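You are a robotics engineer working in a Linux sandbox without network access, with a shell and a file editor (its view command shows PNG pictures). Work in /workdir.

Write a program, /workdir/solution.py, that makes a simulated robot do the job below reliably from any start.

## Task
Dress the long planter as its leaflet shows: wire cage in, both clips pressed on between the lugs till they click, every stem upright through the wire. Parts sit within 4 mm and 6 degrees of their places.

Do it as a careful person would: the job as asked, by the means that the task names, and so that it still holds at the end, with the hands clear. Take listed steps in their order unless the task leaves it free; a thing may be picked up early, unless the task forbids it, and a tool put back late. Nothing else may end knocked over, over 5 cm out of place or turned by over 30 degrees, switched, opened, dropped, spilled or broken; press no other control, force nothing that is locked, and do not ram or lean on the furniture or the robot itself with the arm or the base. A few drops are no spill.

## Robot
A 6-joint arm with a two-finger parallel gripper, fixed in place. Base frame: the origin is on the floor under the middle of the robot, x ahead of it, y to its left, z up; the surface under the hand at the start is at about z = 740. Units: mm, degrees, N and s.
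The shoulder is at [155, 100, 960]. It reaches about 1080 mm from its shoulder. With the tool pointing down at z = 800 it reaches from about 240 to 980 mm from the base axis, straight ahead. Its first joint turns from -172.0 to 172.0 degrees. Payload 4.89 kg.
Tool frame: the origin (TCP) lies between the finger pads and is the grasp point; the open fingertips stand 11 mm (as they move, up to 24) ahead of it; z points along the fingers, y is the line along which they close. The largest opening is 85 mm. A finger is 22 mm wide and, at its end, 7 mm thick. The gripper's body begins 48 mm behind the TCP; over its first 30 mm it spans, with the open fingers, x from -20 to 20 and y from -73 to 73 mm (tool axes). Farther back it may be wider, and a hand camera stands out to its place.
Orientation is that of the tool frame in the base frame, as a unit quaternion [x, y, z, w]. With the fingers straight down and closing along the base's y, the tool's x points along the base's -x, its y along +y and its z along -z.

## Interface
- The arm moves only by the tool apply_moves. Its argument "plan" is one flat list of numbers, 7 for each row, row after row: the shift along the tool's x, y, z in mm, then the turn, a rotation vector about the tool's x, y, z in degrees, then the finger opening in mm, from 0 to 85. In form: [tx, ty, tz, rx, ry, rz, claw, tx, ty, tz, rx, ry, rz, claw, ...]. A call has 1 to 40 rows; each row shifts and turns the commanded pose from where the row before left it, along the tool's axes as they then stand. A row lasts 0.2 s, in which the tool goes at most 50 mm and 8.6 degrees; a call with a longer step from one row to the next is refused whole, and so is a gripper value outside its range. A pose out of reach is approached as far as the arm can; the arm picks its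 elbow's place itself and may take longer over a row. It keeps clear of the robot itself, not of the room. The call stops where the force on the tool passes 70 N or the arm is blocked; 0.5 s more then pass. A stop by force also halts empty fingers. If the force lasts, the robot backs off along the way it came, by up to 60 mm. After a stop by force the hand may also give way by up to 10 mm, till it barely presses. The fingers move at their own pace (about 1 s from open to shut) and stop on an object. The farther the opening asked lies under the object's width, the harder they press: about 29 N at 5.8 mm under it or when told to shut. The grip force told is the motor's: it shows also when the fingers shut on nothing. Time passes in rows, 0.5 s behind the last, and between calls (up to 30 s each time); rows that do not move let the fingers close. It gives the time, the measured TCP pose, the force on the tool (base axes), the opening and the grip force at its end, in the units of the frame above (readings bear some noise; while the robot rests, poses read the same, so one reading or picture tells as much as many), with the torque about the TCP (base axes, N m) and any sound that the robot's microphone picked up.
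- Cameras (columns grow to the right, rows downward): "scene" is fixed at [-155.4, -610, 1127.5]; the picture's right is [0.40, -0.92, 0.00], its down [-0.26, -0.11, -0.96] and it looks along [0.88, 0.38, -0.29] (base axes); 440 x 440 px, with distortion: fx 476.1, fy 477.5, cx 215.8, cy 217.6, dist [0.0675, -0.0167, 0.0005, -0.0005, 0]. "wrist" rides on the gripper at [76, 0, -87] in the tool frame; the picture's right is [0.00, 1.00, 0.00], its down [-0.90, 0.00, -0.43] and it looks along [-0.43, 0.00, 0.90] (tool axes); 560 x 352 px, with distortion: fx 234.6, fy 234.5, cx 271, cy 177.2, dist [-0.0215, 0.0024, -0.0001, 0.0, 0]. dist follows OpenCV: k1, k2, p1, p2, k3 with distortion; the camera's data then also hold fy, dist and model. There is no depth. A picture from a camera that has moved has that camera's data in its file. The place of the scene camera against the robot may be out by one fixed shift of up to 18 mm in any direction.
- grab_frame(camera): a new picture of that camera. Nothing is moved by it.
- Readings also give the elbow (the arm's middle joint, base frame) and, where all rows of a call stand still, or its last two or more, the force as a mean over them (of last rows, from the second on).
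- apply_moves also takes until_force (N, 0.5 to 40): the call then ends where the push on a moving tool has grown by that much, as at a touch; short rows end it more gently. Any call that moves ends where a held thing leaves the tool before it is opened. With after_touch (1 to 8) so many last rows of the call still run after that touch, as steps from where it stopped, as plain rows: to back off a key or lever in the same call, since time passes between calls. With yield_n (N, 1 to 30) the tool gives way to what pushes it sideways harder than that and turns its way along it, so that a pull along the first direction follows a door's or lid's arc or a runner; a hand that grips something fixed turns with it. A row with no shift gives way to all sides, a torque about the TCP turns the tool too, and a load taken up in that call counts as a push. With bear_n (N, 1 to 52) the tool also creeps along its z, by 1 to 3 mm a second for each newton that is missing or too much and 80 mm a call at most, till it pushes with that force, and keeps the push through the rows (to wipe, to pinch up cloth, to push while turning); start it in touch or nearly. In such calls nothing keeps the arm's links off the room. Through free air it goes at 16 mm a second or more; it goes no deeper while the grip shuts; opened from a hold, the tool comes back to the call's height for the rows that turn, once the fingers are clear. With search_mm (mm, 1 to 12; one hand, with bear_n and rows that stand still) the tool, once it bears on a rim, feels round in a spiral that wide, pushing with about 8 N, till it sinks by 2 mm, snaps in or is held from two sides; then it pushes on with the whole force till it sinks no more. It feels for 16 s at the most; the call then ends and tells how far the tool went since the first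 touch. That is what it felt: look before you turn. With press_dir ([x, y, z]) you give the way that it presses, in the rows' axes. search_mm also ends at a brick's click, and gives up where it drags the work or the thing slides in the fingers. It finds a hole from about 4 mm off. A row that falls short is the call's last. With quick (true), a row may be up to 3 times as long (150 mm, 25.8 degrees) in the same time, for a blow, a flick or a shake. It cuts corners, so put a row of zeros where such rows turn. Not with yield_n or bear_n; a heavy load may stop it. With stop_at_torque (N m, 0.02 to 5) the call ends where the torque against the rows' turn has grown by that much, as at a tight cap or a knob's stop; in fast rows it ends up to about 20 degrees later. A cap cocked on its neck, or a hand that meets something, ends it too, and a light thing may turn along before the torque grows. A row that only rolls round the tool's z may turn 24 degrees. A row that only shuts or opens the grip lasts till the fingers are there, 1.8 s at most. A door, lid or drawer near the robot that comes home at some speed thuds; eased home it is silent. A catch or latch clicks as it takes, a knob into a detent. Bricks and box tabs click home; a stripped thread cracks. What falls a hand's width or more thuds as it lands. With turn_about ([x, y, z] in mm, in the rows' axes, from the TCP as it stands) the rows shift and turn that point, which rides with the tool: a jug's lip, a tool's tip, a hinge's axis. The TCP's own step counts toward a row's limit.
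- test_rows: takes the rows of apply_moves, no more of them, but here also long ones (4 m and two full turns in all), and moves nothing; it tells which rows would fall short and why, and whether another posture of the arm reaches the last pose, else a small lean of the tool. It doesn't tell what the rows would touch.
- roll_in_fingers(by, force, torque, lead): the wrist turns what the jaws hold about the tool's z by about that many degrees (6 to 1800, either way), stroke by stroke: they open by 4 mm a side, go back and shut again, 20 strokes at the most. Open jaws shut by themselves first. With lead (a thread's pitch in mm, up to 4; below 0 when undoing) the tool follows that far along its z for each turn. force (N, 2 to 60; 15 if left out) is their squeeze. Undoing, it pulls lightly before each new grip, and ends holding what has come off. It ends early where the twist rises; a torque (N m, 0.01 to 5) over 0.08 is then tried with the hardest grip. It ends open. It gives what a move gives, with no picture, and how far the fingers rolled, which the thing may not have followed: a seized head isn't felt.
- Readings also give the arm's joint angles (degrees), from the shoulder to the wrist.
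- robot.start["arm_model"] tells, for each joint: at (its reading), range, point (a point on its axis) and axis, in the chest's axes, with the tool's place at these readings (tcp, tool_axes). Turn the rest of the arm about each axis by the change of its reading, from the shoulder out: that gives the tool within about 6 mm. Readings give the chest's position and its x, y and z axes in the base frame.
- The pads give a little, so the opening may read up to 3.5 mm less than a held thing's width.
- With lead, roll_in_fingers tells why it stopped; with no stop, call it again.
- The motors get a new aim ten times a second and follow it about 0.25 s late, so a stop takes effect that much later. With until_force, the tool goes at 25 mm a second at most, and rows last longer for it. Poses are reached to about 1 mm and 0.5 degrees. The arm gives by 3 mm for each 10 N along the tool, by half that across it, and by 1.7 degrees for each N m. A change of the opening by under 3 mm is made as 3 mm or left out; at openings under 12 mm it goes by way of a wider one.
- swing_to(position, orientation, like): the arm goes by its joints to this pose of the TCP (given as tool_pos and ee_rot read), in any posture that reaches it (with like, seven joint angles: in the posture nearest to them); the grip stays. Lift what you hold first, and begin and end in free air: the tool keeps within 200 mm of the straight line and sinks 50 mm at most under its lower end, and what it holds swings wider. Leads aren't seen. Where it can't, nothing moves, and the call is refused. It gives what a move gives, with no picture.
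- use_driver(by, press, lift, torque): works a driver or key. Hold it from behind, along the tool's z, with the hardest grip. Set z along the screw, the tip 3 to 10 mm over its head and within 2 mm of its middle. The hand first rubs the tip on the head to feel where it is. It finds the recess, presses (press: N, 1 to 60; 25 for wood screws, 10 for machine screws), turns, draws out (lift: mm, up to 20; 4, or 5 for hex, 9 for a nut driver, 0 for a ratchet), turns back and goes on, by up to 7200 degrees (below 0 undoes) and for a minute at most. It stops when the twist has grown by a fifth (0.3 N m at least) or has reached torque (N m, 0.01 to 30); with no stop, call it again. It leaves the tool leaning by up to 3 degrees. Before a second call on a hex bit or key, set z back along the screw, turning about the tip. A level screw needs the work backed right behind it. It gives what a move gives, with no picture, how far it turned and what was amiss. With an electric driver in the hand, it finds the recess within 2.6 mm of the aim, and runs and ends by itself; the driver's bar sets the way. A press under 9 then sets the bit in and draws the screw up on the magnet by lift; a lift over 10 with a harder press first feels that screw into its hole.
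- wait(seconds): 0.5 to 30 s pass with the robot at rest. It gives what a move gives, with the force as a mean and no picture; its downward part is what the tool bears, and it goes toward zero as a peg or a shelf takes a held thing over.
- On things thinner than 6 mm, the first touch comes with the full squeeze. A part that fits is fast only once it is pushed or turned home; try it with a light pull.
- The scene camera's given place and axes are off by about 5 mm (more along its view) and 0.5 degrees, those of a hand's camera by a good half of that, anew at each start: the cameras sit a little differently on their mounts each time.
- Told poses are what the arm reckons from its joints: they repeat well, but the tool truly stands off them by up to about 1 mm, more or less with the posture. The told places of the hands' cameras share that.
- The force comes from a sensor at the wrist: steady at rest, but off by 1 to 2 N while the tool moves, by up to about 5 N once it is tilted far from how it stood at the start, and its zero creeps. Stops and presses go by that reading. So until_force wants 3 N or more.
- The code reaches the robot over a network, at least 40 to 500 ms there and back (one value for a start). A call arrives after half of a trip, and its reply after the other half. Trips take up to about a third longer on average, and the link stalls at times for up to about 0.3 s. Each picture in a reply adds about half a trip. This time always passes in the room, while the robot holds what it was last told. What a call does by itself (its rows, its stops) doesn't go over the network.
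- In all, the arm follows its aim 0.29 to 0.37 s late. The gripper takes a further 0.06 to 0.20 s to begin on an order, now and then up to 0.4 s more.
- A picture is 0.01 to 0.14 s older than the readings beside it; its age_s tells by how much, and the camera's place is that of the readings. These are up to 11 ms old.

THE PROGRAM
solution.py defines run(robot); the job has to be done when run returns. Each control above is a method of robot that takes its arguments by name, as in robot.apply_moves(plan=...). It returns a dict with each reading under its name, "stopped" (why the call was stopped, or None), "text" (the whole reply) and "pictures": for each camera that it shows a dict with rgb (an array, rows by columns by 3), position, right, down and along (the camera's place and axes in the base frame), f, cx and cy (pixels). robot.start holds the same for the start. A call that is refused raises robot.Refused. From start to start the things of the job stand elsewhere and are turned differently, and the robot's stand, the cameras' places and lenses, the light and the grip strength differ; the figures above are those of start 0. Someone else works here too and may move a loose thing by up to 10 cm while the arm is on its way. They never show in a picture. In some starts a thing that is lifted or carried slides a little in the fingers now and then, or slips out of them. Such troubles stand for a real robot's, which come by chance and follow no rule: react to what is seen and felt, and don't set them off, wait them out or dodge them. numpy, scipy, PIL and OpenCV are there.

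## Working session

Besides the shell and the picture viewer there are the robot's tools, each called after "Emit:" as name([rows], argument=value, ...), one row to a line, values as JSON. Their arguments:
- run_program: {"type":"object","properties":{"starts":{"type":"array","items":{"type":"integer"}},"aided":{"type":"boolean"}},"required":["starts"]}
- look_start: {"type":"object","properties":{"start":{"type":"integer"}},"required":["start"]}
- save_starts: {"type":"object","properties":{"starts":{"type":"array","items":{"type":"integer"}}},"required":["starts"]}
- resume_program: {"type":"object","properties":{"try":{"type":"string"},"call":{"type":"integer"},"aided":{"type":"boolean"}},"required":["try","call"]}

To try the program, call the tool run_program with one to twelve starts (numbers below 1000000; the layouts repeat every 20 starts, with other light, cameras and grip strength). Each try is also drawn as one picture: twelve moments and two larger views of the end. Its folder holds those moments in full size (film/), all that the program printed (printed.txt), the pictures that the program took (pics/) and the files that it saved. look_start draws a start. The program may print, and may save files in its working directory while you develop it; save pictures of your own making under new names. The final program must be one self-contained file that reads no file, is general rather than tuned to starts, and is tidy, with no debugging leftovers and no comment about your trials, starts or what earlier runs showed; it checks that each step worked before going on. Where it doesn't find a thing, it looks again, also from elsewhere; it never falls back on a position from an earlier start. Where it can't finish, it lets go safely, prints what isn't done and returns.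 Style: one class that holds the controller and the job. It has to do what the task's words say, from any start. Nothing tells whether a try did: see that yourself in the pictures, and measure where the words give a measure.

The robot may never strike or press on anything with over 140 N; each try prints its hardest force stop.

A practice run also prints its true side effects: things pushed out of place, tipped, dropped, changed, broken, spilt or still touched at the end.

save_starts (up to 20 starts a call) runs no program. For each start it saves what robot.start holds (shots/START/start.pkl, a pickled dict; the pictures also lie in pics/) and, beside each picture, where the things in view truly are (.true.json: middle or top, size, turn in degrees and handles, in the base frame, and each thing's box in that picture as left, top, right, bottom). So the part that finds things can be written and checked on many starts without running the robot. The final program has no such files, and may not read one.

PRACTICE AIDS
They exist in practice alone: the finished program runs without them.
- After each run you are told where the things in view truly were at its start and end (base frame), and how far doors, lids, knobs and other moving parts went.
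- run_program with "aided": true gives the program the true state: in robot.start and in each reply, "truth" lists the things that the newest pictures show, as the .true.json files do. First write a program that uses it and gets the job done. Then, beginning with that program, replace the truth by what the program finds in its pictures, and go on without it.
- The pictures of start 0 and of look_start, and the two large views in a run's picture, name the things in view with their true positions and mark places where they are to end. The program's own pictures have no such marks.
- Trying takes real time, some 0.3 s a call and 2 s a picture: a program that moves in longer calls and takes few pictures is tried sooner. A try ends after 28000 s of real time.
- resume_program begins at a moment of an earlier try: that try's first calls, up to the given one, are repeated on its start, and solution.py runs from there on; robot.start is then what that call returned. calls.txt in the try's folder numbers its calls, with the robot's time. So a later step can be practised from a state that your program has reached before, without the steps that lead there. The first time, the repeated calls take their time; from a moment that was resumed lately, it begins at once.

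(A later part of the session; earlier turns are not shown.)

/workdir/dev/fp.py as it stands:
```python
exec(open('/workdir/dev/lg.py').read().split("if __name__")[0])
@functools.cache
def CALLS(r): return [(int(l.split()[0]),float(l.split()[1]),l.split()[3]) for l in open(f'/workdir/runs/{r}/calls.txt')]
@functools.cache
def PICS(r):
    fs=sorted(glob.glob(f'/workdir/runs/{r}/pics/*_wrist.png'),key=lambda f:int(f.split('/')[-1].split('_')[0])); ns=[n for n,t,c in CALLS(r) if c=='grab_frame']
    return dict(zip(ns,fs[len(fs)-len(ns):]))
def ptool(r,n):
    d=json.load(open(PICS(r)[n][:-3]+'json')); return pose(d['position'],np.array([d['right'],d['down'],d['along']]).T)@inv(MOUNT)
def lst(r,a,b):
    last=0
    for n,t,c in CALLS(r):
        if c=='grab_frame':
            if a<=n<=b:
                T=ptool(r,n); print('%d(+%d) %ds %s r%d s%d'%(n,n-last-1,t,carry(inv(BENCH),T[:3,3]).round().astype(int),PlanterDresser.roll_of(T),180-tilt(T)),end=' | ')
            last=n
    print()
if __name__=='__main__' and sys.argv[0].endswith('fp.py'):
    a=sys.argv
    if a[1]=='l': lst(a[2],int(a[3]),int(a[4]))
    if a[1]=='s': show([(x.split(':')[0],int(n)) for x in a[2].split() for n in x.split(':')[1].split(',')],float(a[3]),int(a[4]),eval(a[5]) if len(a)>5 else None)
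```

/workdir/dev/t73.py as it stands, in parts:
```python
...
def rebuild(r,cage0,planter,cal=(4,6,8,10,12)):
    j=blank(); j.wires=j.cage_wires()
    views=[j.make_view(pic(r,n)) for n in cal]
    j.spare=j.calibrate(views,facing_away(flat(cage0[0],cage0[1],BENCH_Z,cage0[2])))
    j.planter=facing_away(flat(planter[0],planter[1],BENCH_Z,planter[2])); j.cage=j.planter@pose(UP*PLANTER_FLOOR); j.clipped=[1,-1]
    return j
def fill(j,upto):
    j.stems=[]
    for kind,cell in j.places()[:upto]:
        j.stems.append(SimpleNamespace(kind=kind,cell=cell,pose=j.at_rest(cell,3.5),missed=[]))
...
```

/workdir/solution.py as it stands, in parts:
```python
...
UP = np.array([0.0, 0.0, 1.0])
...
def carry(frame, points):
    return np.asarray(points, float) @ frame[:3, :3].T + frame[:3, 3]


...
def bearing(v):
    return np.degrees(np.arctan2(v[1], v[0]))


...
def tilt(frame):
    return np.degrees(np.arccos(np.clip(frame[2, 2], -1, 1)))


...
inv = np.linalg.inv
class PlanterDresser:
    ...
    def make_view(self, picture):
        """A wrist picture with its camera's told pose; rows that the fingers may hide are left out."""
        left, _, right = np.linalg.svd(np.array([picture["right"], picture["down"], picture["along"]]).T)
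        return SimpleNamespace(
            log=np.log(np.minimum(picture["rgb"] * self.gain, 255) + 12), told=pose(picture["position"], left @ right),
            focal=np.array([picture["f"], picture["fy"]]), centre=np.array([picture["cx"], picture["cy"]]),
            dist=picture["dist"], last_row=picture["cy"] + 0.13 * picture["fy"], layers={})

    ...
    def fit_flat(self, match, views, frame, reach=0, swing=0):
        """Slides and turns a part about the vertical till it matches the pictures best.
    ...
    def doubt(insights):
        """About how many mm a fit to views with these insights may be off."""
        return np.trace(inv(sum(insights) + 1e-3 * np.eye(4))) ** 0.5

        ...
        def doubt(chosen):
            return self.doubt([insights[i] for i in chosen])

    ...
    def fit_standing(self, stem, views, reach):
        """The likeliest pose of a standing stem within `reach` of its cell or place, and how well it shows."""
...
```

Emit:
run_program(starts=[123,124,125,126,127,128,129,130,131,132], aided=false)

```text
start 123: the program ran to its end; ended at 1464 s after 516 calls; force stops 0; side effects: none; picture: runs/046_start123/film.png
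truly, at the start (base frame, mm): long planter middle [642.0, -338.0, 783.0], turned -123.0 degrees; wire cage middle [515.0, -207.0, 790.0], turned -136.0 degrees; tall pink dahlia middle [722.0, -47.0, 845.0], turned -130.0 degrees; tall orange ranunculus middle [771.0, -88.0, 833.0], turned -130.0 degrees; tall orange ranunculus middle [423.0, -489.0, 833.0], turned -131.0 degrees; tall green sprig middle [823.0, -132.0, 845.0], turned -130.0 degrees; tall green sprig middle [474.0, -534.0, 845.0], turned -131.0 degrees; short white ranunculus middle [799.0, -189.0, 819.0], turned -130.0 degrees; short white ranunculus middle [528.0, -500.0, 819.0], turned -131.0 degrees; short white ranunculus middle [755.0, -152.0, 819.0], turned -130.0 degrees; short white ranunculus middle [484.0, -462.0, 819.0], turned -131.0 degrees; short red rose middle [710.0, -114.0, 813.0], turned -130.0 degrees; short red rose middle [440.0, -424.0, 813.0], turned -131.0 degrees; short red rose middle [666.0, -77.0, 813.0], turned -130.0 degrees; short red rose middle [396.0, -386.0, 813.0], turned -131.0 degrees; rim clip middle [634.0, -25.0, 756.0], turned -48.0 degrees
truly, at the end (base frame, mm): long planter middle [642.0, -338.0, 783.0], turned -123.0 degrees; wire cage middle [642.0, -336.0, 796.0], turned -122.0 degrees; tall pink dahlia middle [636.0, -333.0, 845.0], turned -124.0 degrees; tall orange ranunculus middle [619.0, -369.0, 833.0], turned -104.0 degrees; tall orange ranunculus middle [660.0, -295.0, 833.0], turned -180.0 degrees; tall green sprig middle [590.0, -410.0, 846.0], turned -99.0 degrees; tall green sprig middle [689.0, -256.0, 845.0], turned -84.0 degrees; short white ranunculus middle [658.0, -379.0, 818.0], turned -155.0 degrees; short white ranunculus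 middle [691.0, -341.0, 819.0], turned -114.0 degrees; short white ranunculus middle [593.0, -332.0, 819.0], turned -13.0 degrees; short white ranunculus middle [617.0, -294.0, 819.0], turned 15.0 degrees; short red rose middle [642.0, -417.0, 813.0], turned 66.0 degrees; short red rose middle [641.0, -256.0, 813.0], turned -125.0 degrees; short red rose middle [715.0, -302.0, 813.0], turned 139.0 degrees; short red rose middle [569.0, -370.0, 813.0], turned -115.0 degrees; rim clip middle [699.0, -249.0, 831.0], turned -123.0 degrees
the first clip: the arm was stopped: stopped in row 15: the held thing left the tool; the commanded pose is now the measured one
the second clip: the fingers missed the clip
the orange stem at 45, 0: the arm was stopped: stopped in row 6: the held thing left the tool; the commanded pose is now the measured one
the orange stem at 45, 0: the stem is not in the fingers
The planter is dressed.

start 124: the program ran to its end; ended at 2432 s after 848 calls; force stops 0; side effects: none; picture: runs/046_start124/film.png
truly, at the start (base frame, mm): long planter middle [641.0, -329.0, 783.0], turned -150.0 degrees; wire cage middle [518.0, -206.0, 790.0], turned -135.0 degrees; tall pink dahlia middle [754.0, -71.0, 845.0], turned -141.0 degrees; tall orange ranunculus middle [794.0, -122.0, 833.0], turned -141.0 degrees; tall orange ranunculus middle [418.0, -496.0, 833.0], turned -138.0 degrees; tall green sprig middle [836.0, -175.0, 845.0], turned -141.0 degrees; tall green sprig middle [464.0, -546.0, 845.0], turned -138.0 degrees; short white ranunculus middle [802.0, -226.0, 819.0], turned -141.0 degrees; short white ranunculus middle [522.0, -520.0, 819.0], turned -138.0 degrees; short white ranunculus middle [766.0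, -181.0, 819.0], turned -141.0 degrees; short white ranunculus middle [483.0, -476.0, 819.0], turned -138.0 degrees; short red rose middle [729.0, -135.0, 813.0], turned -141.0 degrees; short red rose middle [444.0, -433.0, 813.0], turned -138.0 degrees; short red rose middle [693.0, -90.0, 813.0], turned -141.0 degrees; short red rose middle [405.0, -390.0, 813.0], turned -138.0 degrees; rim clip middle [651.0, -35.0, 756.0], turned -36.0 degrees
truly, at the end (base frame, mm): long planter middle [641.0, -328.0, 783.0], turned -150.0 degrees; wire cage middle [641.0, -328.0, 796.0], turned -149.0 degrees; tall pink dahlia middle [641.0, -323.0, 845.0], turned -117.0 degrees; tall orange ranunculus middle [676.0, -307.0, 833.0], turned 117.0 degrees; tall orange ranunculus middle [601.0, -347.0, 833.0], turned -77.0 degrees; tall green sprig middle [717.0, -279.0, 846.0], turned -148.0 degrees; tall green sprig middle [570.0, -383.0, 844.0], turned -119.0 degrees; short white ranunculus middle [600.0, -302.0, 819.0], turned -104.0 degrees; short white ranunculus middle [482.0, -275.0, 811.0], turned -167.0 degrees; short white ranunculus middle [644.0, -377.0, 819.0], turned 133.0 degrees; short white ranunculus middle [640.0, -288.0, 818.0], turned -48.0 degrees; short red rose middle [722.0, -331.0, 813.0], turned -152.0 degrees; short red rose middle [522.0, -192.0, 750.0], turned 112.0 degrees; short red rose middle [606.0, -400.0, 813.0], turned -41.0 degrees; short red rose middle [677.0, -256.0, 813.0], turned -155.0 degrees; rim clip middle [550.0, -381.0, 831.0], turned -150.0 degrees
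the white stem at -22.5, 39: the arm was stopped: stopped in row 6: the held thing left the tool; the commanded pose is now the measured one
the white stem at -22.5, 39: the fingers missed the stem
the white stem at -22.5, 39: the fingers missed the stem
the white stem at -22.5, 39: the fallen stem has to be laid down first
the white stem at -22.5, 39: the fallen stem has to be laid down first
the white stem at -22.5, 39: the arm fell short of a pose
the white stem at 22.5, 39: the fingers missed the stem
the red stem at 67.5, -39: the stem does not go through the wire
the red stem at 67.5, -39: the stem does not go through the wire
the red stem at 67.5, -39: the fingers missed the stem
the red stem at 67.5, -39: the stem does not go through the wire
the red stem at 67.5, -39: the stem does not go through the wire
Not done: the white stem at -22.5, 39; the white stem at -22.5, -39; the red stem at 67.5, -39.

start 125: the program ran to its end; ended at 1455 s after 471 calls; force stops 0; side effects: none; picture: runs/046_start125/film.png
truly, at the start (base frame, mm): long planter middle [614.0, -308.0, 783.0], turned -137.0 degrees; wire cage middle [518.0, -206.0, 790.0], turned -135.0 degrees; tall pink dahlia middle [724.0, -77.0, 845.0], turned -134.0 degrees; tall orange ranunculus middle [770.0, -121.0, 833.0], turned -134.0 degrees; tall orange ranunculus middle [435.0, -487.0, 833.0], turned -143.0 degrees; tall green sprig middle [819.0, -169.0, 845.0], turned -134.0 degrees; tall green sprig middle [476.0, -541.0, 845.0], turned -143.0 degrees; short white ranunculus middle [792.0, -224.0, 819.0], turned -134.0 degrees; short white ranunculus middle [536.0, -519.0, 819.0], turned -143.0 degrees; short white ranunculus middle [750.0, -184.0,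 819.0], turned -134.0 degrees; short white ranunculus middle [501.0, -473.0, 819.0], turned -143.0 degrees; short red rose middle [708.0, -143.0, 813.0], turned -134.0 degrees; short red rose middle [466.0, -426.0, 813.0], turned -143.0 degrees; short red rose middle [666.0, -103.0, 813.0], turned -134.0 degrees; short red rose middle [431.0, -380.0, 813.0], turned -143.0 degrees; rim clip middle [646.0, -18.0, 756.0], turned -38.0 degrees
truly, at the end (base frame, mm): long planter middle [614.0, -308.0, 783.0], turned -137.0 degrees; wire cage middle [613.0, -307.0, 796.0], turned -138.0 degrees; tall pink dahlia middle [609.0, -302.0, 845.0], turned -132.0 degrees; tall orange ranunculus middle [643.0, -271.0, 833.0], turned 109.0 degrees; tall orange ranunculus middle [577.0, -333.0, 833.0], turned -32.0 degrees; tall green sprig middle [676.0, -243.0, 846.0], turned 174.0 degrees; tall green sprig middle [545.0, -364.0, 846.0], turned -122.0 degrees; short white ranunculus middle [659.0, -324.0, 819.0], turned 92.0 degrees; short white ranunculus middle [626.0, -354.0, 819.0], turned 84.0 degrees; short white ranunculus middle [601.0, -259.0, 819.0], turned -80.0 degrees; short white ranunculus middle [567.0, -289.0, 819.0], turned -7.0 degrees; short red rose middle [593.0, -383.0, 813.0], turned -45.0 degrees; short red rose middle [533.0, -321.0, 813.0], turned -144.0 degrees; short red rose middle [692.0, -293.0, 813.0], turned 120.0 degrees; short red rose middle [634.0, -229.0, 813.0], turned -176.0 degrees; rim clip middle [536.0, -379.0, 831.0], turned -138.0 degrees
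the white stem at 22.5, -39: the fingers missed the stem
The planter is dressed.

start 126: the program ran to its end; ended at 1234 s after 417 calls; force stops 0; side effects: none; picture: runs/046_start126/film.png
truly, at the start (base frame, mm): long planter middle [651.0, -316.0, 783.0], turned -128.0 degrees; wire cage middle [511.0, -190.0, 790.0], turned -133.0 degrees; tall pink dahlia middle [739.0, -48.0, 845.0], turned -135.0 degrees; tall orange ranunculus middle [785.0, -94.0, 833.0], turned -135.0 degrees; tall orange ranunculus middle [452.0, -493.0, 833.0], turned -145.0 degrees; tall green sprig middle [833.0, -142.0, 845.0], turned -135.0 degrees; tall green sprig middle [490.0, -549.0, 845.0], turned -145.0 degrees; short white ranunculus middle [805.0, -197.0, 819.0], turned -135.0 degrees; short white ranunculus middle [551.0, -530.0, 819.0], turned -145.0 degrees; short white ranunculus middle [764.0, -156.0, 819.0], turned -135.0 degrees; short white ranunculus middle [518.0, -482.0, 819.0], turned -145.0 degrees; short red rose middle [722.0, -115.0, 813.0], turned -135.0 degrees; short red rose middle [485.0, -434.0, 813.0], turned -145.0 degrees; short red rose middle [681.0, -74.0, 813.0], turned -135.0 degrees; short red rose middle [452.0, -386.0, 813.0], turned -145.0 degrees; rim clip middle [655.0, -29.0, 756.0], turned -42.0 degrees
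truly, at the end (base frame, mm): long planter middle [651.0, -316.0, 783.0], turned -128.0 degrees; wire cage middle [652.0, -315.0, 796.0], turned -129.0 degrees; tall pink dahlia middle [647.0, -311.0, 845.0], turned -134.0 degrees; tall orange ranunculus middle [620.0, -347.0, 833.0], turned -12.0 degrees; tall orange ranunculus middle [676.0, -276.0, 833.0], turned 98.0 degrees; tall green sprig middle [593.0, -382.0, 846.0], turned -87.0 degrees; tall green sprig middle [704.0, -243.0, 846.0], turned -141.0 degrees; short white ranunculus middle [672.0, -359.0, 819.0], turned -19.0 degrees; short white ranunculus middle [700.0, -325.0, 819.0], turned -159.0 degrees; short white ranunculus middle [605.0, -305.0, 819.0], turned -3.0 degrees; short white ranunculus middle [632.0, -270.0, 819.0], turned -23.0 degrees; short red rose middle [727.0, -290.0, 813.0], turned 132.0 degrees; short red rose middle [660.0, -235.0, 813.0], turned -148.0 degrees; short red rose middle [644.0, -393.0, 813.0], turned -29.0 degrees; short red rose middle [575.0, -342.0, 813.0], turned -134.0 degrees; rim clip middle [586.0, -398.0, 831.0], turned -128.0 degrees
The planter is dressed.

start 127: the program ran to its end; ended at 1986 s after 652 calls; force stops 0; side effects: none; picture: runs/046_start127/film.png
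truly, at the start (base frame, mm): long planter middle [650.0, -312.0, 783.0], turned -135.0 degrees; wire cage middle [522.0, -207.0, 790.0], turned -134.0 degrees; tall pink dahlia middle [744.0, -56.0, 845.0], turned -139.0 degrees; tall orange ranunculus middle [786.0, -104.0, 833.0], turned -139.0 degrees; tall orange ranunculus middle [476.0, -496.0, 833.0], turned -141.0 degrees; tall green sprig middle [830.0, -156.0, 845.0], turned -139.0 degrees; tall green sprig middle [518.0, -549.0, 845.0], turned -141.0 degrees; short white ranunculus middle [797.0, -209.0, 819.0], turned -139.0 degrees; short white ranunculus middle [577.0, -526.0, 819.0], turned -141.0 degrees; short white ranunculus middle [760.0, -165.0, 819.0], turned -139.0 degrees; short white ranunculus middle [541.0, -480.0, 819.0], turned -141.0 degrees; short red rose middle [722.0, -121.0, 813.0], turned -139.0 degrees; short red rose middle [505.0, -435.0, 813.0], turned -141.0 degrees; short red rose middle [684.0, -77.0, 813.0], turned -139.0 degrees; short red rose middle [468.0, -390.0, 813.0], turned -141.0 degrees; rim clip middle [640.0, 0.0, 756.0], turned -52.0 degrees
truly, at the end (base frame, mm): long planter middle [650.0, -312.0, 783.0], turned -135.0 degrees; wire cage middle [650.0, -311.0, 796.0], turned -135.0 degrees; tall pink dahlia middle [644.0, -314.0, 845.0], turned -138.0 degrees; tall orange ranunculus middle [614.0, -339.0, 833.0], turned -1.0 degrees; tall orange ranunculus middle [678.0, -275.0, 833.0], turned 89.0 degrees; tall green sprig middle [583.0, -370.0, 845.0], turned -47.0 degrees; tall green sprig middle [707.0, -247.0, 845.0], turned 135.0 degrees; short white ranunculus middle [603.0, -296.0, 819.0], turned -70.0 degrees; short white ranunculus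 middle [697.0, -327.0, 819.0], turned -147.0 degrees; short white ranunculus middle [664.0, -358.0, 819.0], turned 73.0 degrees; short white ranunculus middle [636.0, -264.0, 819.0], turned -56.0 degrees; short red rose middle [724.0, -296.0, 813.0], turned 126.0 degrees; short red rose middle [667.0, -233.0, 813.0], turned -168.0 degrees; short red rose middle [632.0, -390.0, 813.0], turned -36.0 degrees; short red rose middle [571.0, -327.0, 813.0], turned -128.0 degrees; rim clip middle [575.0, -386.0, 831.0], turned -136.0 degrees
the white stem at -22.5, 39: the arm was stopped: stopped in row 6: the held thing left the tool; the commanded pose is now the measured one
The planter is dressed.

start 128: the program ran to its end; ended at 1609 s after 546 calls; force stops 0; side effects: none; picture: runs/046_start128/film.png
truly, at the start (base frame, mm): long planter middle [628.0, -322.0, 783.0], turned -125.0 degrees; wire cage middle [527.0, -202.0, 790.0], turned -133.0 degrees; tall pink dahlia middle [738.0, -46.0, 845.0], turned -142.0 degrees; tall orange ranunculus middle [778.0, -96.0, 833.0], turned -142.0 degrees; tall orange ranunculus middle [419.0, -496.0, 833.0], turned -138.0 degrees; tall green sprig middle [820.0, -150.0, 845.0], turned -142.0 degrees; tall green sprig middle [465.0, -547.0, 845.0], turned -138.0 degrees; short white ranunculus middle [785.0, -201.0, 819.0], turned -142.0 degrees; short white ranunculus middle [523.0, -520.0, 819.0], turned -138.0 degrees; short white ranunculus middle [749.0, -155.0, 819.0], turned -142.0 degrees; short white ranunculus middle [483.0, -477.0, 819.0], turned -138.0 degrees; short red rose middle [713.0, -110.0, 813.0], turned -142.0 degrees; short red rose middle [444.0, -434.0, 813.0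], turned -138.0 degrees; short red rose middle [677.0, -64.0, 813.0], turned -142.0 degrees; short red rose middle [405.0, -391.0, 813.0], turned -138.0 degrees; rim clip middle [650.0, -23.0, 756.0], turned -42.0 degrees
truly, at the end (base frame, mm): long planter middle [628.0, -322.0, 783.0], turned -125.0 degrees; wire cage middle [628.0, -321.0, 796.0], turned -126.0 degrees; tall pink dahlia middle [623.0, -317.0, 845.0], turned -119.0 degrees; tall orange ranunculus middle [598.0, -355.0, 833.0], turned 3.0 degrees; tall orange ranunculus middle [649.0, -282.0, 833.0], turned -179.0 degrees; tall green sprig middle [573.0, -391.0, 846.0], turned -85.0 degrees; tall green sprig middle [677.0, -244.0, 846.0], turned -89.0 degrees; short white ranunculus middle [651.0, -365.0, 819.0], turned -19.0 degrees; short white ranunculus middle [676.0, -328.0, 819.0], turned -153.0 degrees; short white ranunculus middle [580.0, -314.0, 819.0], turned 17.0 degrees; short white ranunculus middle [606.0, -277.0, 819.0], turned -40.0 degrees; short red rose middle [624.0, -401.0, 813.0], turned 72.0 degrees; short red rose middle [632.0, -241.0, 813.0], turned -141.0 degrees; short red rose middle [701.0, -292.0, 813.0], turned 127.0 degrees; short red rose middle [553.0, -351.0, 813.0], turned -125.0 degrees; rim clip middle [567.0, -408.0, 831.0], turned -125.0 degrees
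the dahlia stem at 0, 0: the arm was stopped: stopped in row 7: the held thing left the tool; the commanded pose is now the measured one
the dahlia stem at 0, 0: the stem is not in the fingers
the dahlia stem at 0, 0: the fingers missed the stem
the dahlia stem at 0, 0: the arm was stopped: stopped in row 7: the held thing left the tool; the commanded pose is now the measured one
The planter is dressed.

start 129: the program ran to its end; ended at 1575 s after 519 calls; force stops 0; side effects: none; picture: runs/046_start129/film.png
truly, at the start (base frame, mm): long planter middle [660.0, -334.0, 783.0], turned -146.0 degrees; wire cage middle [505.0, -198.0, 790.0], turned -136.0 degrees; tall pink dahlia middle [724.0, -43.0, 845.0], turned -131.0 degrees; tall orange ranunculus middle [772.0, -85.0, 833.0], turned -131.0 degrees; tall orange ranunculus middle [418.0, -491.0, 833.0], turned -136.0 degrees; tall green sprig middle [824.0, -129.0, 845.0], turned -131.0 degrees; tall green sprig middle [465.0, -540.0, 845.0], turned -136.0 degrees; short white ranunculus middle [800.0, -186.0, 819.0], turned -131.0 degrees; short white ranunculus middle [522.0, -511.0, 819.0], turned -136.0 degrees; short white ranunculus middle [756.0, -149.0, 819.0], turned -131.0 degrees; short white ranunculus middle [482.0, -470.0, 819.0], turned -136.0 degrees; short red rose middle [712.0, -111.0, 813.0], turned -131.0 degrees; short red rose middle [441.0, -428.0, 813.0], turned -136.0 degrees; short red rose middle [668.0, -73.0, 813.0], turned -131.0 degrees; short red rose middle [401.0, -386.0, 813.0], turned -136.0 degrees; rim clip middle [634.0, -22.0, 756.0], turned -44.0 degrees
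truly, at the end (base frame, mm): long planter middle [660.0, -334.0, 783.0], turned -146.0 degrees; wire cage middle [661.0, -333.0, 796.0], turned -146.0 degrees; tall pink dahlia middle [658.0, -328.0, 845.0], turned -130.0 degrees; tall orange ranunculus middle [694.0, -303.0, 833.0], turned 127.0 degrees; tall orange ranunculus middle [621.0, -354.0, 833.0], turned -59.0 degrees; tall green sprig middle [734.0, -278.0, 845.0], turned -140.0 degrees; tall green sprig middle [585.0, -378.0, 845.0], turned -62.0 degrees; short white ranunculus middle [667.0, -382.0, 819.0], turned 73.0 degrees; short white ranunculus middle [705.0, -356.0, 819.0], turned 70.0 degrees; short white ranunculus middle [618.0, -310.0, 819.0], turned -42.0 degrees; short white ranunculus middle [655.0, -284.0, 819.0], turned -35.0 degrees; short red rose middle [741.0, -331.0, 813.0], turned -147.0 degrees; short red rose middle [581.0, -335.0, 813.0], turned -121.0 degrees; short red rose middle [630.0, -407.0, 813.0], turned -40.0 degrees; short red rose middle [691.0, -265.0, 813.0], turned -162.0 degrees; rim clip middle [573.0, -393.0, 831.0], turned -146.0 degrees
The planter is dressed.

start 130: the program ran to its end; ended at 1299 s after 410 calls; force stops 0; side effects: none; picture: runs/046_start130/film.png
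truly, at the start (base frame, mm): long planter middle [652.0, -313.0, 783.0], turned -137.0 degrees; wire cage middle [515.0, -197.0, 790.0], turned -136.0 degrees; tall pink dahlia middle [728.0, -37.0, 845.0], turned -132.0 degrees; tall orange ranunculus middle [776.0, -80.0, 833.0], turned -132.0 degrees; tall orange ranunculus middle [443.0, -468.0, 833.0], turned -134.0 degrees; tall green sprig middle [826.0, -126.0, 845.0], turned -132.0 degrees; tall green sprig middle [492.0, -515.0, 845.0], turned -134.0 degrees; short white ranunculus middle [800.0, -183.0, 819.0], turned -132.0 degrees; short white ranunculus middle [547.0, -485.0, 819.0], turned -134.0 degrees; short white ranunculus middle [757.0, -144.0, 819.0], turned -132.0 degrees; short white ranunculus middle [506.0, -444.0, 819.0], turned -134.0 degrees; short red rose middle [714.0, -104.0, 813.0], turned -132.0 degrees; short red rose middle [464.0, -404.0, 813.0], turned -134.0 degrees; short red rose middle [671.0, -65.0, 813.0], turned -132.0 degrees; short red rose middle [422.0, -363.0, 813.0], turned -134.0 degrees; rim clip middle [639.0, -15.0, 756.0], turned -40.0 degrees
truly, at the end (base frame, mm): long planter middle [652.0, -313.0, 783.0], turned -137.0 degrees; wire cage middle [652.0, -312.0, 796.0], turned -137.0 degrees; tall pink dahlia middle [647.0, -307.0, 845.0], turned -134.0 degrees; tall orange ranunculus middle [680.0, -278.0, 833.0], turned 123.0 degrees; tall orange ranunculus middle [616.0, -339.0, 833.0], turned -10.0 degrees; tall green sprig middle [715.0, -247.0, 846.0], turned -128.0 degrees; tall green sprig middle [583.0, -371.0, 846.0], turned -127.0 degrees; short white ranunculus middle [638.0, -265.0, 819.0], turned -80.0 degrees; short white ranunculus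 middle [698.0, -328.0, 819.0], turned 96.0 degrees; short white ranunculus middle [666.0, -358.0, 819.0], turned 79.0 degrees; short white ranunculus middle [606.0, -295.0, 819.0], turned 48.0 degrees; short red rose middle [731.0, -297.0, 813.0], turned -137.0 degrees; short red rose middle [572.0, -326.0, 813.0], turned -136.0 degrees; short red rose middle [633.0, -388.0, 813.0], turned -33.0 degrees; short red rose middle [671.0, -234.0, 813.0], turned -138.0 degrees; rim clip middle [575.0, -385.0, 831.0], turned -137.0 degrees
The planter is dressed.

start 131: the program ran to its end; ended at 1290 s after 450 calls; force stops 0; side effects: none; picture: runs/046_start131/film.png
truly, at the start (base frame, mm): long planter middle [620.0, -329.0, 783.0], turned -135.0 degrees; wire cage middle [516.0, -191.0, 790.0], turned -135.0 degrees; tall pink dahlia middle [749.0, -122.0, 845.0], turned -132.0 degrees; tall orange ranunculus middle [796.0, -165.0, 833.0], turned -132.0 degrees; tall orange ranunculus middle [424.0, -477.0, 833.0], turned -130.0 degrees; tall green sprig middle [847.0, -211.0, 845.0], turned -132.0 degrees; tall green sprig middle [476.0, -521.0, 845.0], turned -130.0 degrees; short white ranunculus middle [821.0, -267.0, 819.0], turned -132.0 degrees; short white ranunculus middle [530.0, -486.0, 819.0], turned -130.0 degrees; short white ranunculus middle [778.0, -228.0, 819.0], turned -132.0 degrees; short white ranunculus middle [485.0, -449.0, 819.0], turned -130.0 degrees; short red rose middle [735.0, -189.0, 813.0], turned -132.0 degrees; short red rose middle [441.0, -411.0, 813.0], turned -130.0 degrees; short red rose middle [692.0, -150.0, 813.0], turned -132.0 degrees; short red rose middle [396.0, -374.0, 813.0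], turned -130.0 degrees; rim clip middle [647.0, -32.0, 756.0], turned -70.0 degrees
truly, at the end (base frame, mm): long planter middle [621.0, -330.0, 783.0], turned -135.0 degrees; wire cage middle [622.0, -329.0, 796.0], turned -135.0 degrees; tall pink dahlia middle [617.0, -325.0, 845.0], turned -131.0 degrees; tall orange ranunculus middle [586.0, -358.0, 833.0], turned 2.0 degrees; tall orange ranunculus middle [649.0, -293.0, 833.0], turned 155.0 degrees; tall green sprig middle [556.0, -387.0, 845.0], turned -41.0 degrees; tall green sprig middle [684.0, -262.0, 846.0], turned -147.0 degrees; short white ranunculus middle [669.0, -344.0, 819.0], turned 148.0 degrees; short white ranunculus middle [637.0, -376.0, 819.0], turned 109.0 degrees; short white ranunculus middle [577.0, -314.0, 819.0], turned -30.0 degrees; short white ranunculus middle [607.0, -283.0, 819.0], turned -14.0 degrees; short red rose middle [700.0, -312.0, 813.0], turned 128.0 degrees; short red rose middle [638.0, -251.0, 813.0], turned -139.0 degrees; short red rose middle [605.0, -408.0, 813.0], turned -39.0 degrees; short red rose middle [543.0, -347.0, 813.0], turned -85.0 degrees; rim clip middle [546.0, -404.0, 831.0], turned -136.0 degrees
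The planter is dressed.

start 132: the program ran to its end; ended at 1386 s after 499 calls; force stops 0; side effects: none; picture: runs/046_start132/film.png
truly, at the start (base frame, mm): long planter middle [633.0, -330.0, 783.0], turned -143.0 degrees; wire cage middle [505.0, -205.0, 790.0], turned -137.0 degrees; tall pink dahlia middle [728.0, -49.0, 845.0], turned -133.0 degrees; tall orange ranunculus middle [775.0, -93.0, 833.0], turned -133.0 degrees; tall orange ranunculus middle [422.0, -500.0, 833.0], turned -135.0 degrees; tall green sprig middle [824.0, -140.0, 845.0], turned -133.0 degrees; tall green sprig middle [470.0, -549.0, 845.0], turned -135.0 degrees; short white ranunculus middle [798.0, -196.0, 819.0], turned -133.0 degrees; short white ranunculus middle [526.0, -519.0, 819.0], turned -135.0 degrees; short white ranunculus middle [756.0, -156.0, 819.0], turned -133.0 degrees; short white ranunculus middle [486.0, -478.0, 819.0], turned -135.0 degrees; short red rose middle [713.0, -116.0, 813.0], turned -133.0 degrees; short red rose middle [445.0, -436.0, 813.0], turned -135.0 degrees; short red rose middle [671.0, -77.0, 813.0], turned -133.0 degrees; short red rose middle [404.0, -395.0, 813.0], turned -135.0 degrees; rim clip middle [625.0, -23.0, 756.0], turned -41.0 degrees
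truly, at the end (base frame, mm): long planter middle [633.0, -330.0, 783.0], turned -143.0 degrees; wire cage middle [633.0, -330.0, 796.0], turned -143.0 degrees; tall pink dahlia middle [630.0, -324.0, 845.0], turned -130.0 degrees; tall orange ranunculus middle [665.0, -299.0, 833.0], turned 114.0 degrees; tall orange ranunculus middle [594.0, -353.0, 833.0], turned -56.0 degrees; tall green sprig middle [703.0, -272.0, 845.0], turned -134.0 degrees; tall green sprig middle [561.0, -378.0, 845.0], turned -73.0 degrees; short white ranunculus middle [642.0, -378.0, 819.0], turned 79.0 degrees; short white ranunculus middle [679.0, -346.0, 819.0], turned 84.0 degrees; short white ranunculus middle [589.0, -309.0, 819.0], turned -145.0 degrees; short white ranunculus middle [625.0, -282.0, 819.0], turned -37.0 degrees; short red rose middle [714.0, -323.0, 813.0], turned -145.0 degrees; short red rose middle [552.0, -337.0, 813.0], turned -131.0 degrees; short red rose middle [607.0, -401.0, 813.0], turned -57.0 degrees; short red rose middle [661.0, -255.0, 813.0], turned 179.0 degrees; rim clip middle [549.0, -393.0, 831.0], turned -143.0 degrees
the white stem at 22.5, -39: the arm was stopped: stopped in row 8: the held thing left the tool; the commanded pose is now the measured one
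the white stem at 22.5, -39: the fallen stem has to be laid down first
The planter is dressed.
```

```bash
cd /workdir && cat > dev/t92.py <<'E'
exec(open('/workdir/dev/t73.py').read())
r='046_start123'
ns=sorted(PICS(r)); cal=[n for n in ns if ptool(r,n)[2,3]<1100][:5]
j=rebuild(r,(515,-207,-136),(642,-336,-122.5),cal); fill(j,13)
last=[n for n in ns if n>ns[-1]-75]
V={n:j.make_view(pic(r,n)) for n in last}
j.cage=j.fit_flat(j.cage_match,[V[n] for n in last[::4]],j.cage,2,1.5)[0]
print('cage',j.cage[:3,3].round(1),round(bearing(j.cage[:3,0]),1))
s=min(j.stems,key=lambda s:np.hypot(*(carry(s.pose,UP*73)[:2]-(658,-379)))); print(s.kind,s.cell)
for grp in (last,last[::2],last[1::2],last[:len(last)//2],last[len(last)//2:]):
    f=j.fit_standing(s,[V[n] for n in grp],6); C=inv(j.cage)@f.pose
    print(len(grp),f.clear,f.doubt.round(2),'foot',(C[:2,3]-s.cell).round(1),'tilt %.1f towards %d'%(tilt(C),bearing(C[:3,2])),'mid',carry(f.pose,UP*73.5).round(1))
E
timeout 200 python3 dev/t92.py; cmp solution.py final_046.py && cmp solution.py runs/046_start123/solution.py && echo "solution.py is the tested file"; grep -n -i -E "debug|open\(|truth|pickle" solution.py | wc -l
```

```text
cage [ 640.4 -335.3  745.5] -122.6
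white (np.float64(22.5), 39.0)
30 True 0.4 foot [-1.2  3. ] tilt 6.0 towards -43 mid [ 656.9 -377.7  818.6]
15 True 0.7 foot [-0.8  3. ] tilt 5.7 towards -45 mid [ 656.9 -377.7  818.6]
15 True 0.56 foot [-1.6  3.1] tilt 6.2 towards -41 mid [ 657.  -377.8  818.6]
15 True 0.52 foot [-1.3  2.9] tilt 6.0 towards -43 mid [ 656.9 -377.6  818.6]
15 True 0.77 foot [-1.4  2.9] tilt 6.1 towards -38 mid [ 656.9 -378.2  818.6]
solution.py is the tested file
0
```

View /workdir/runs/046_start123/film.png

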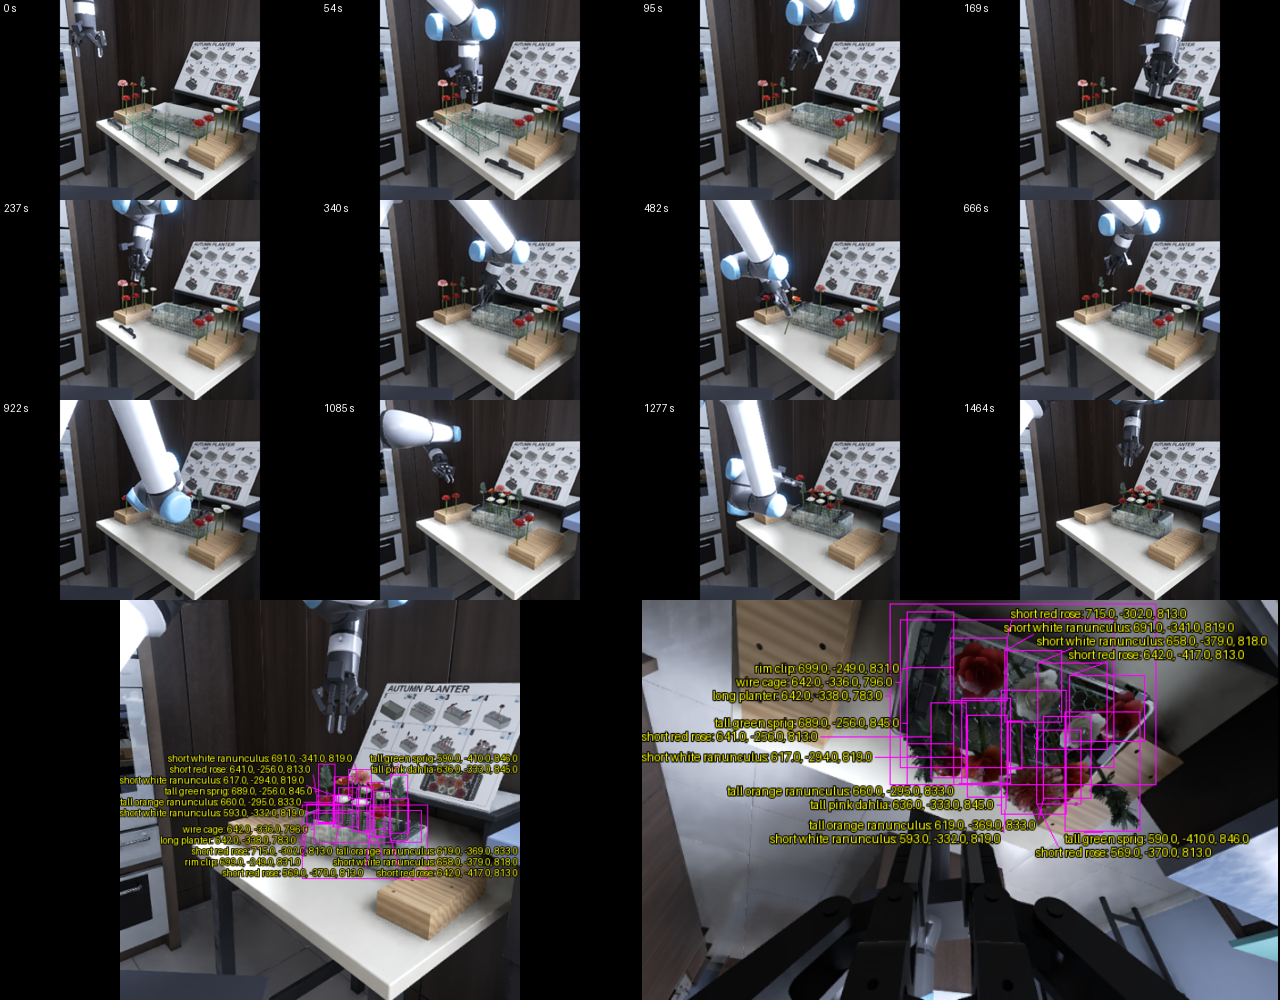

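```bash
cd /workdir && cmp solution.py final_046.py && echo "identical to tested file" && python3 -c "import ast;ast.parse(open('solution.py').read());print('parses')"
```

```text
identical to tested file
parses
```

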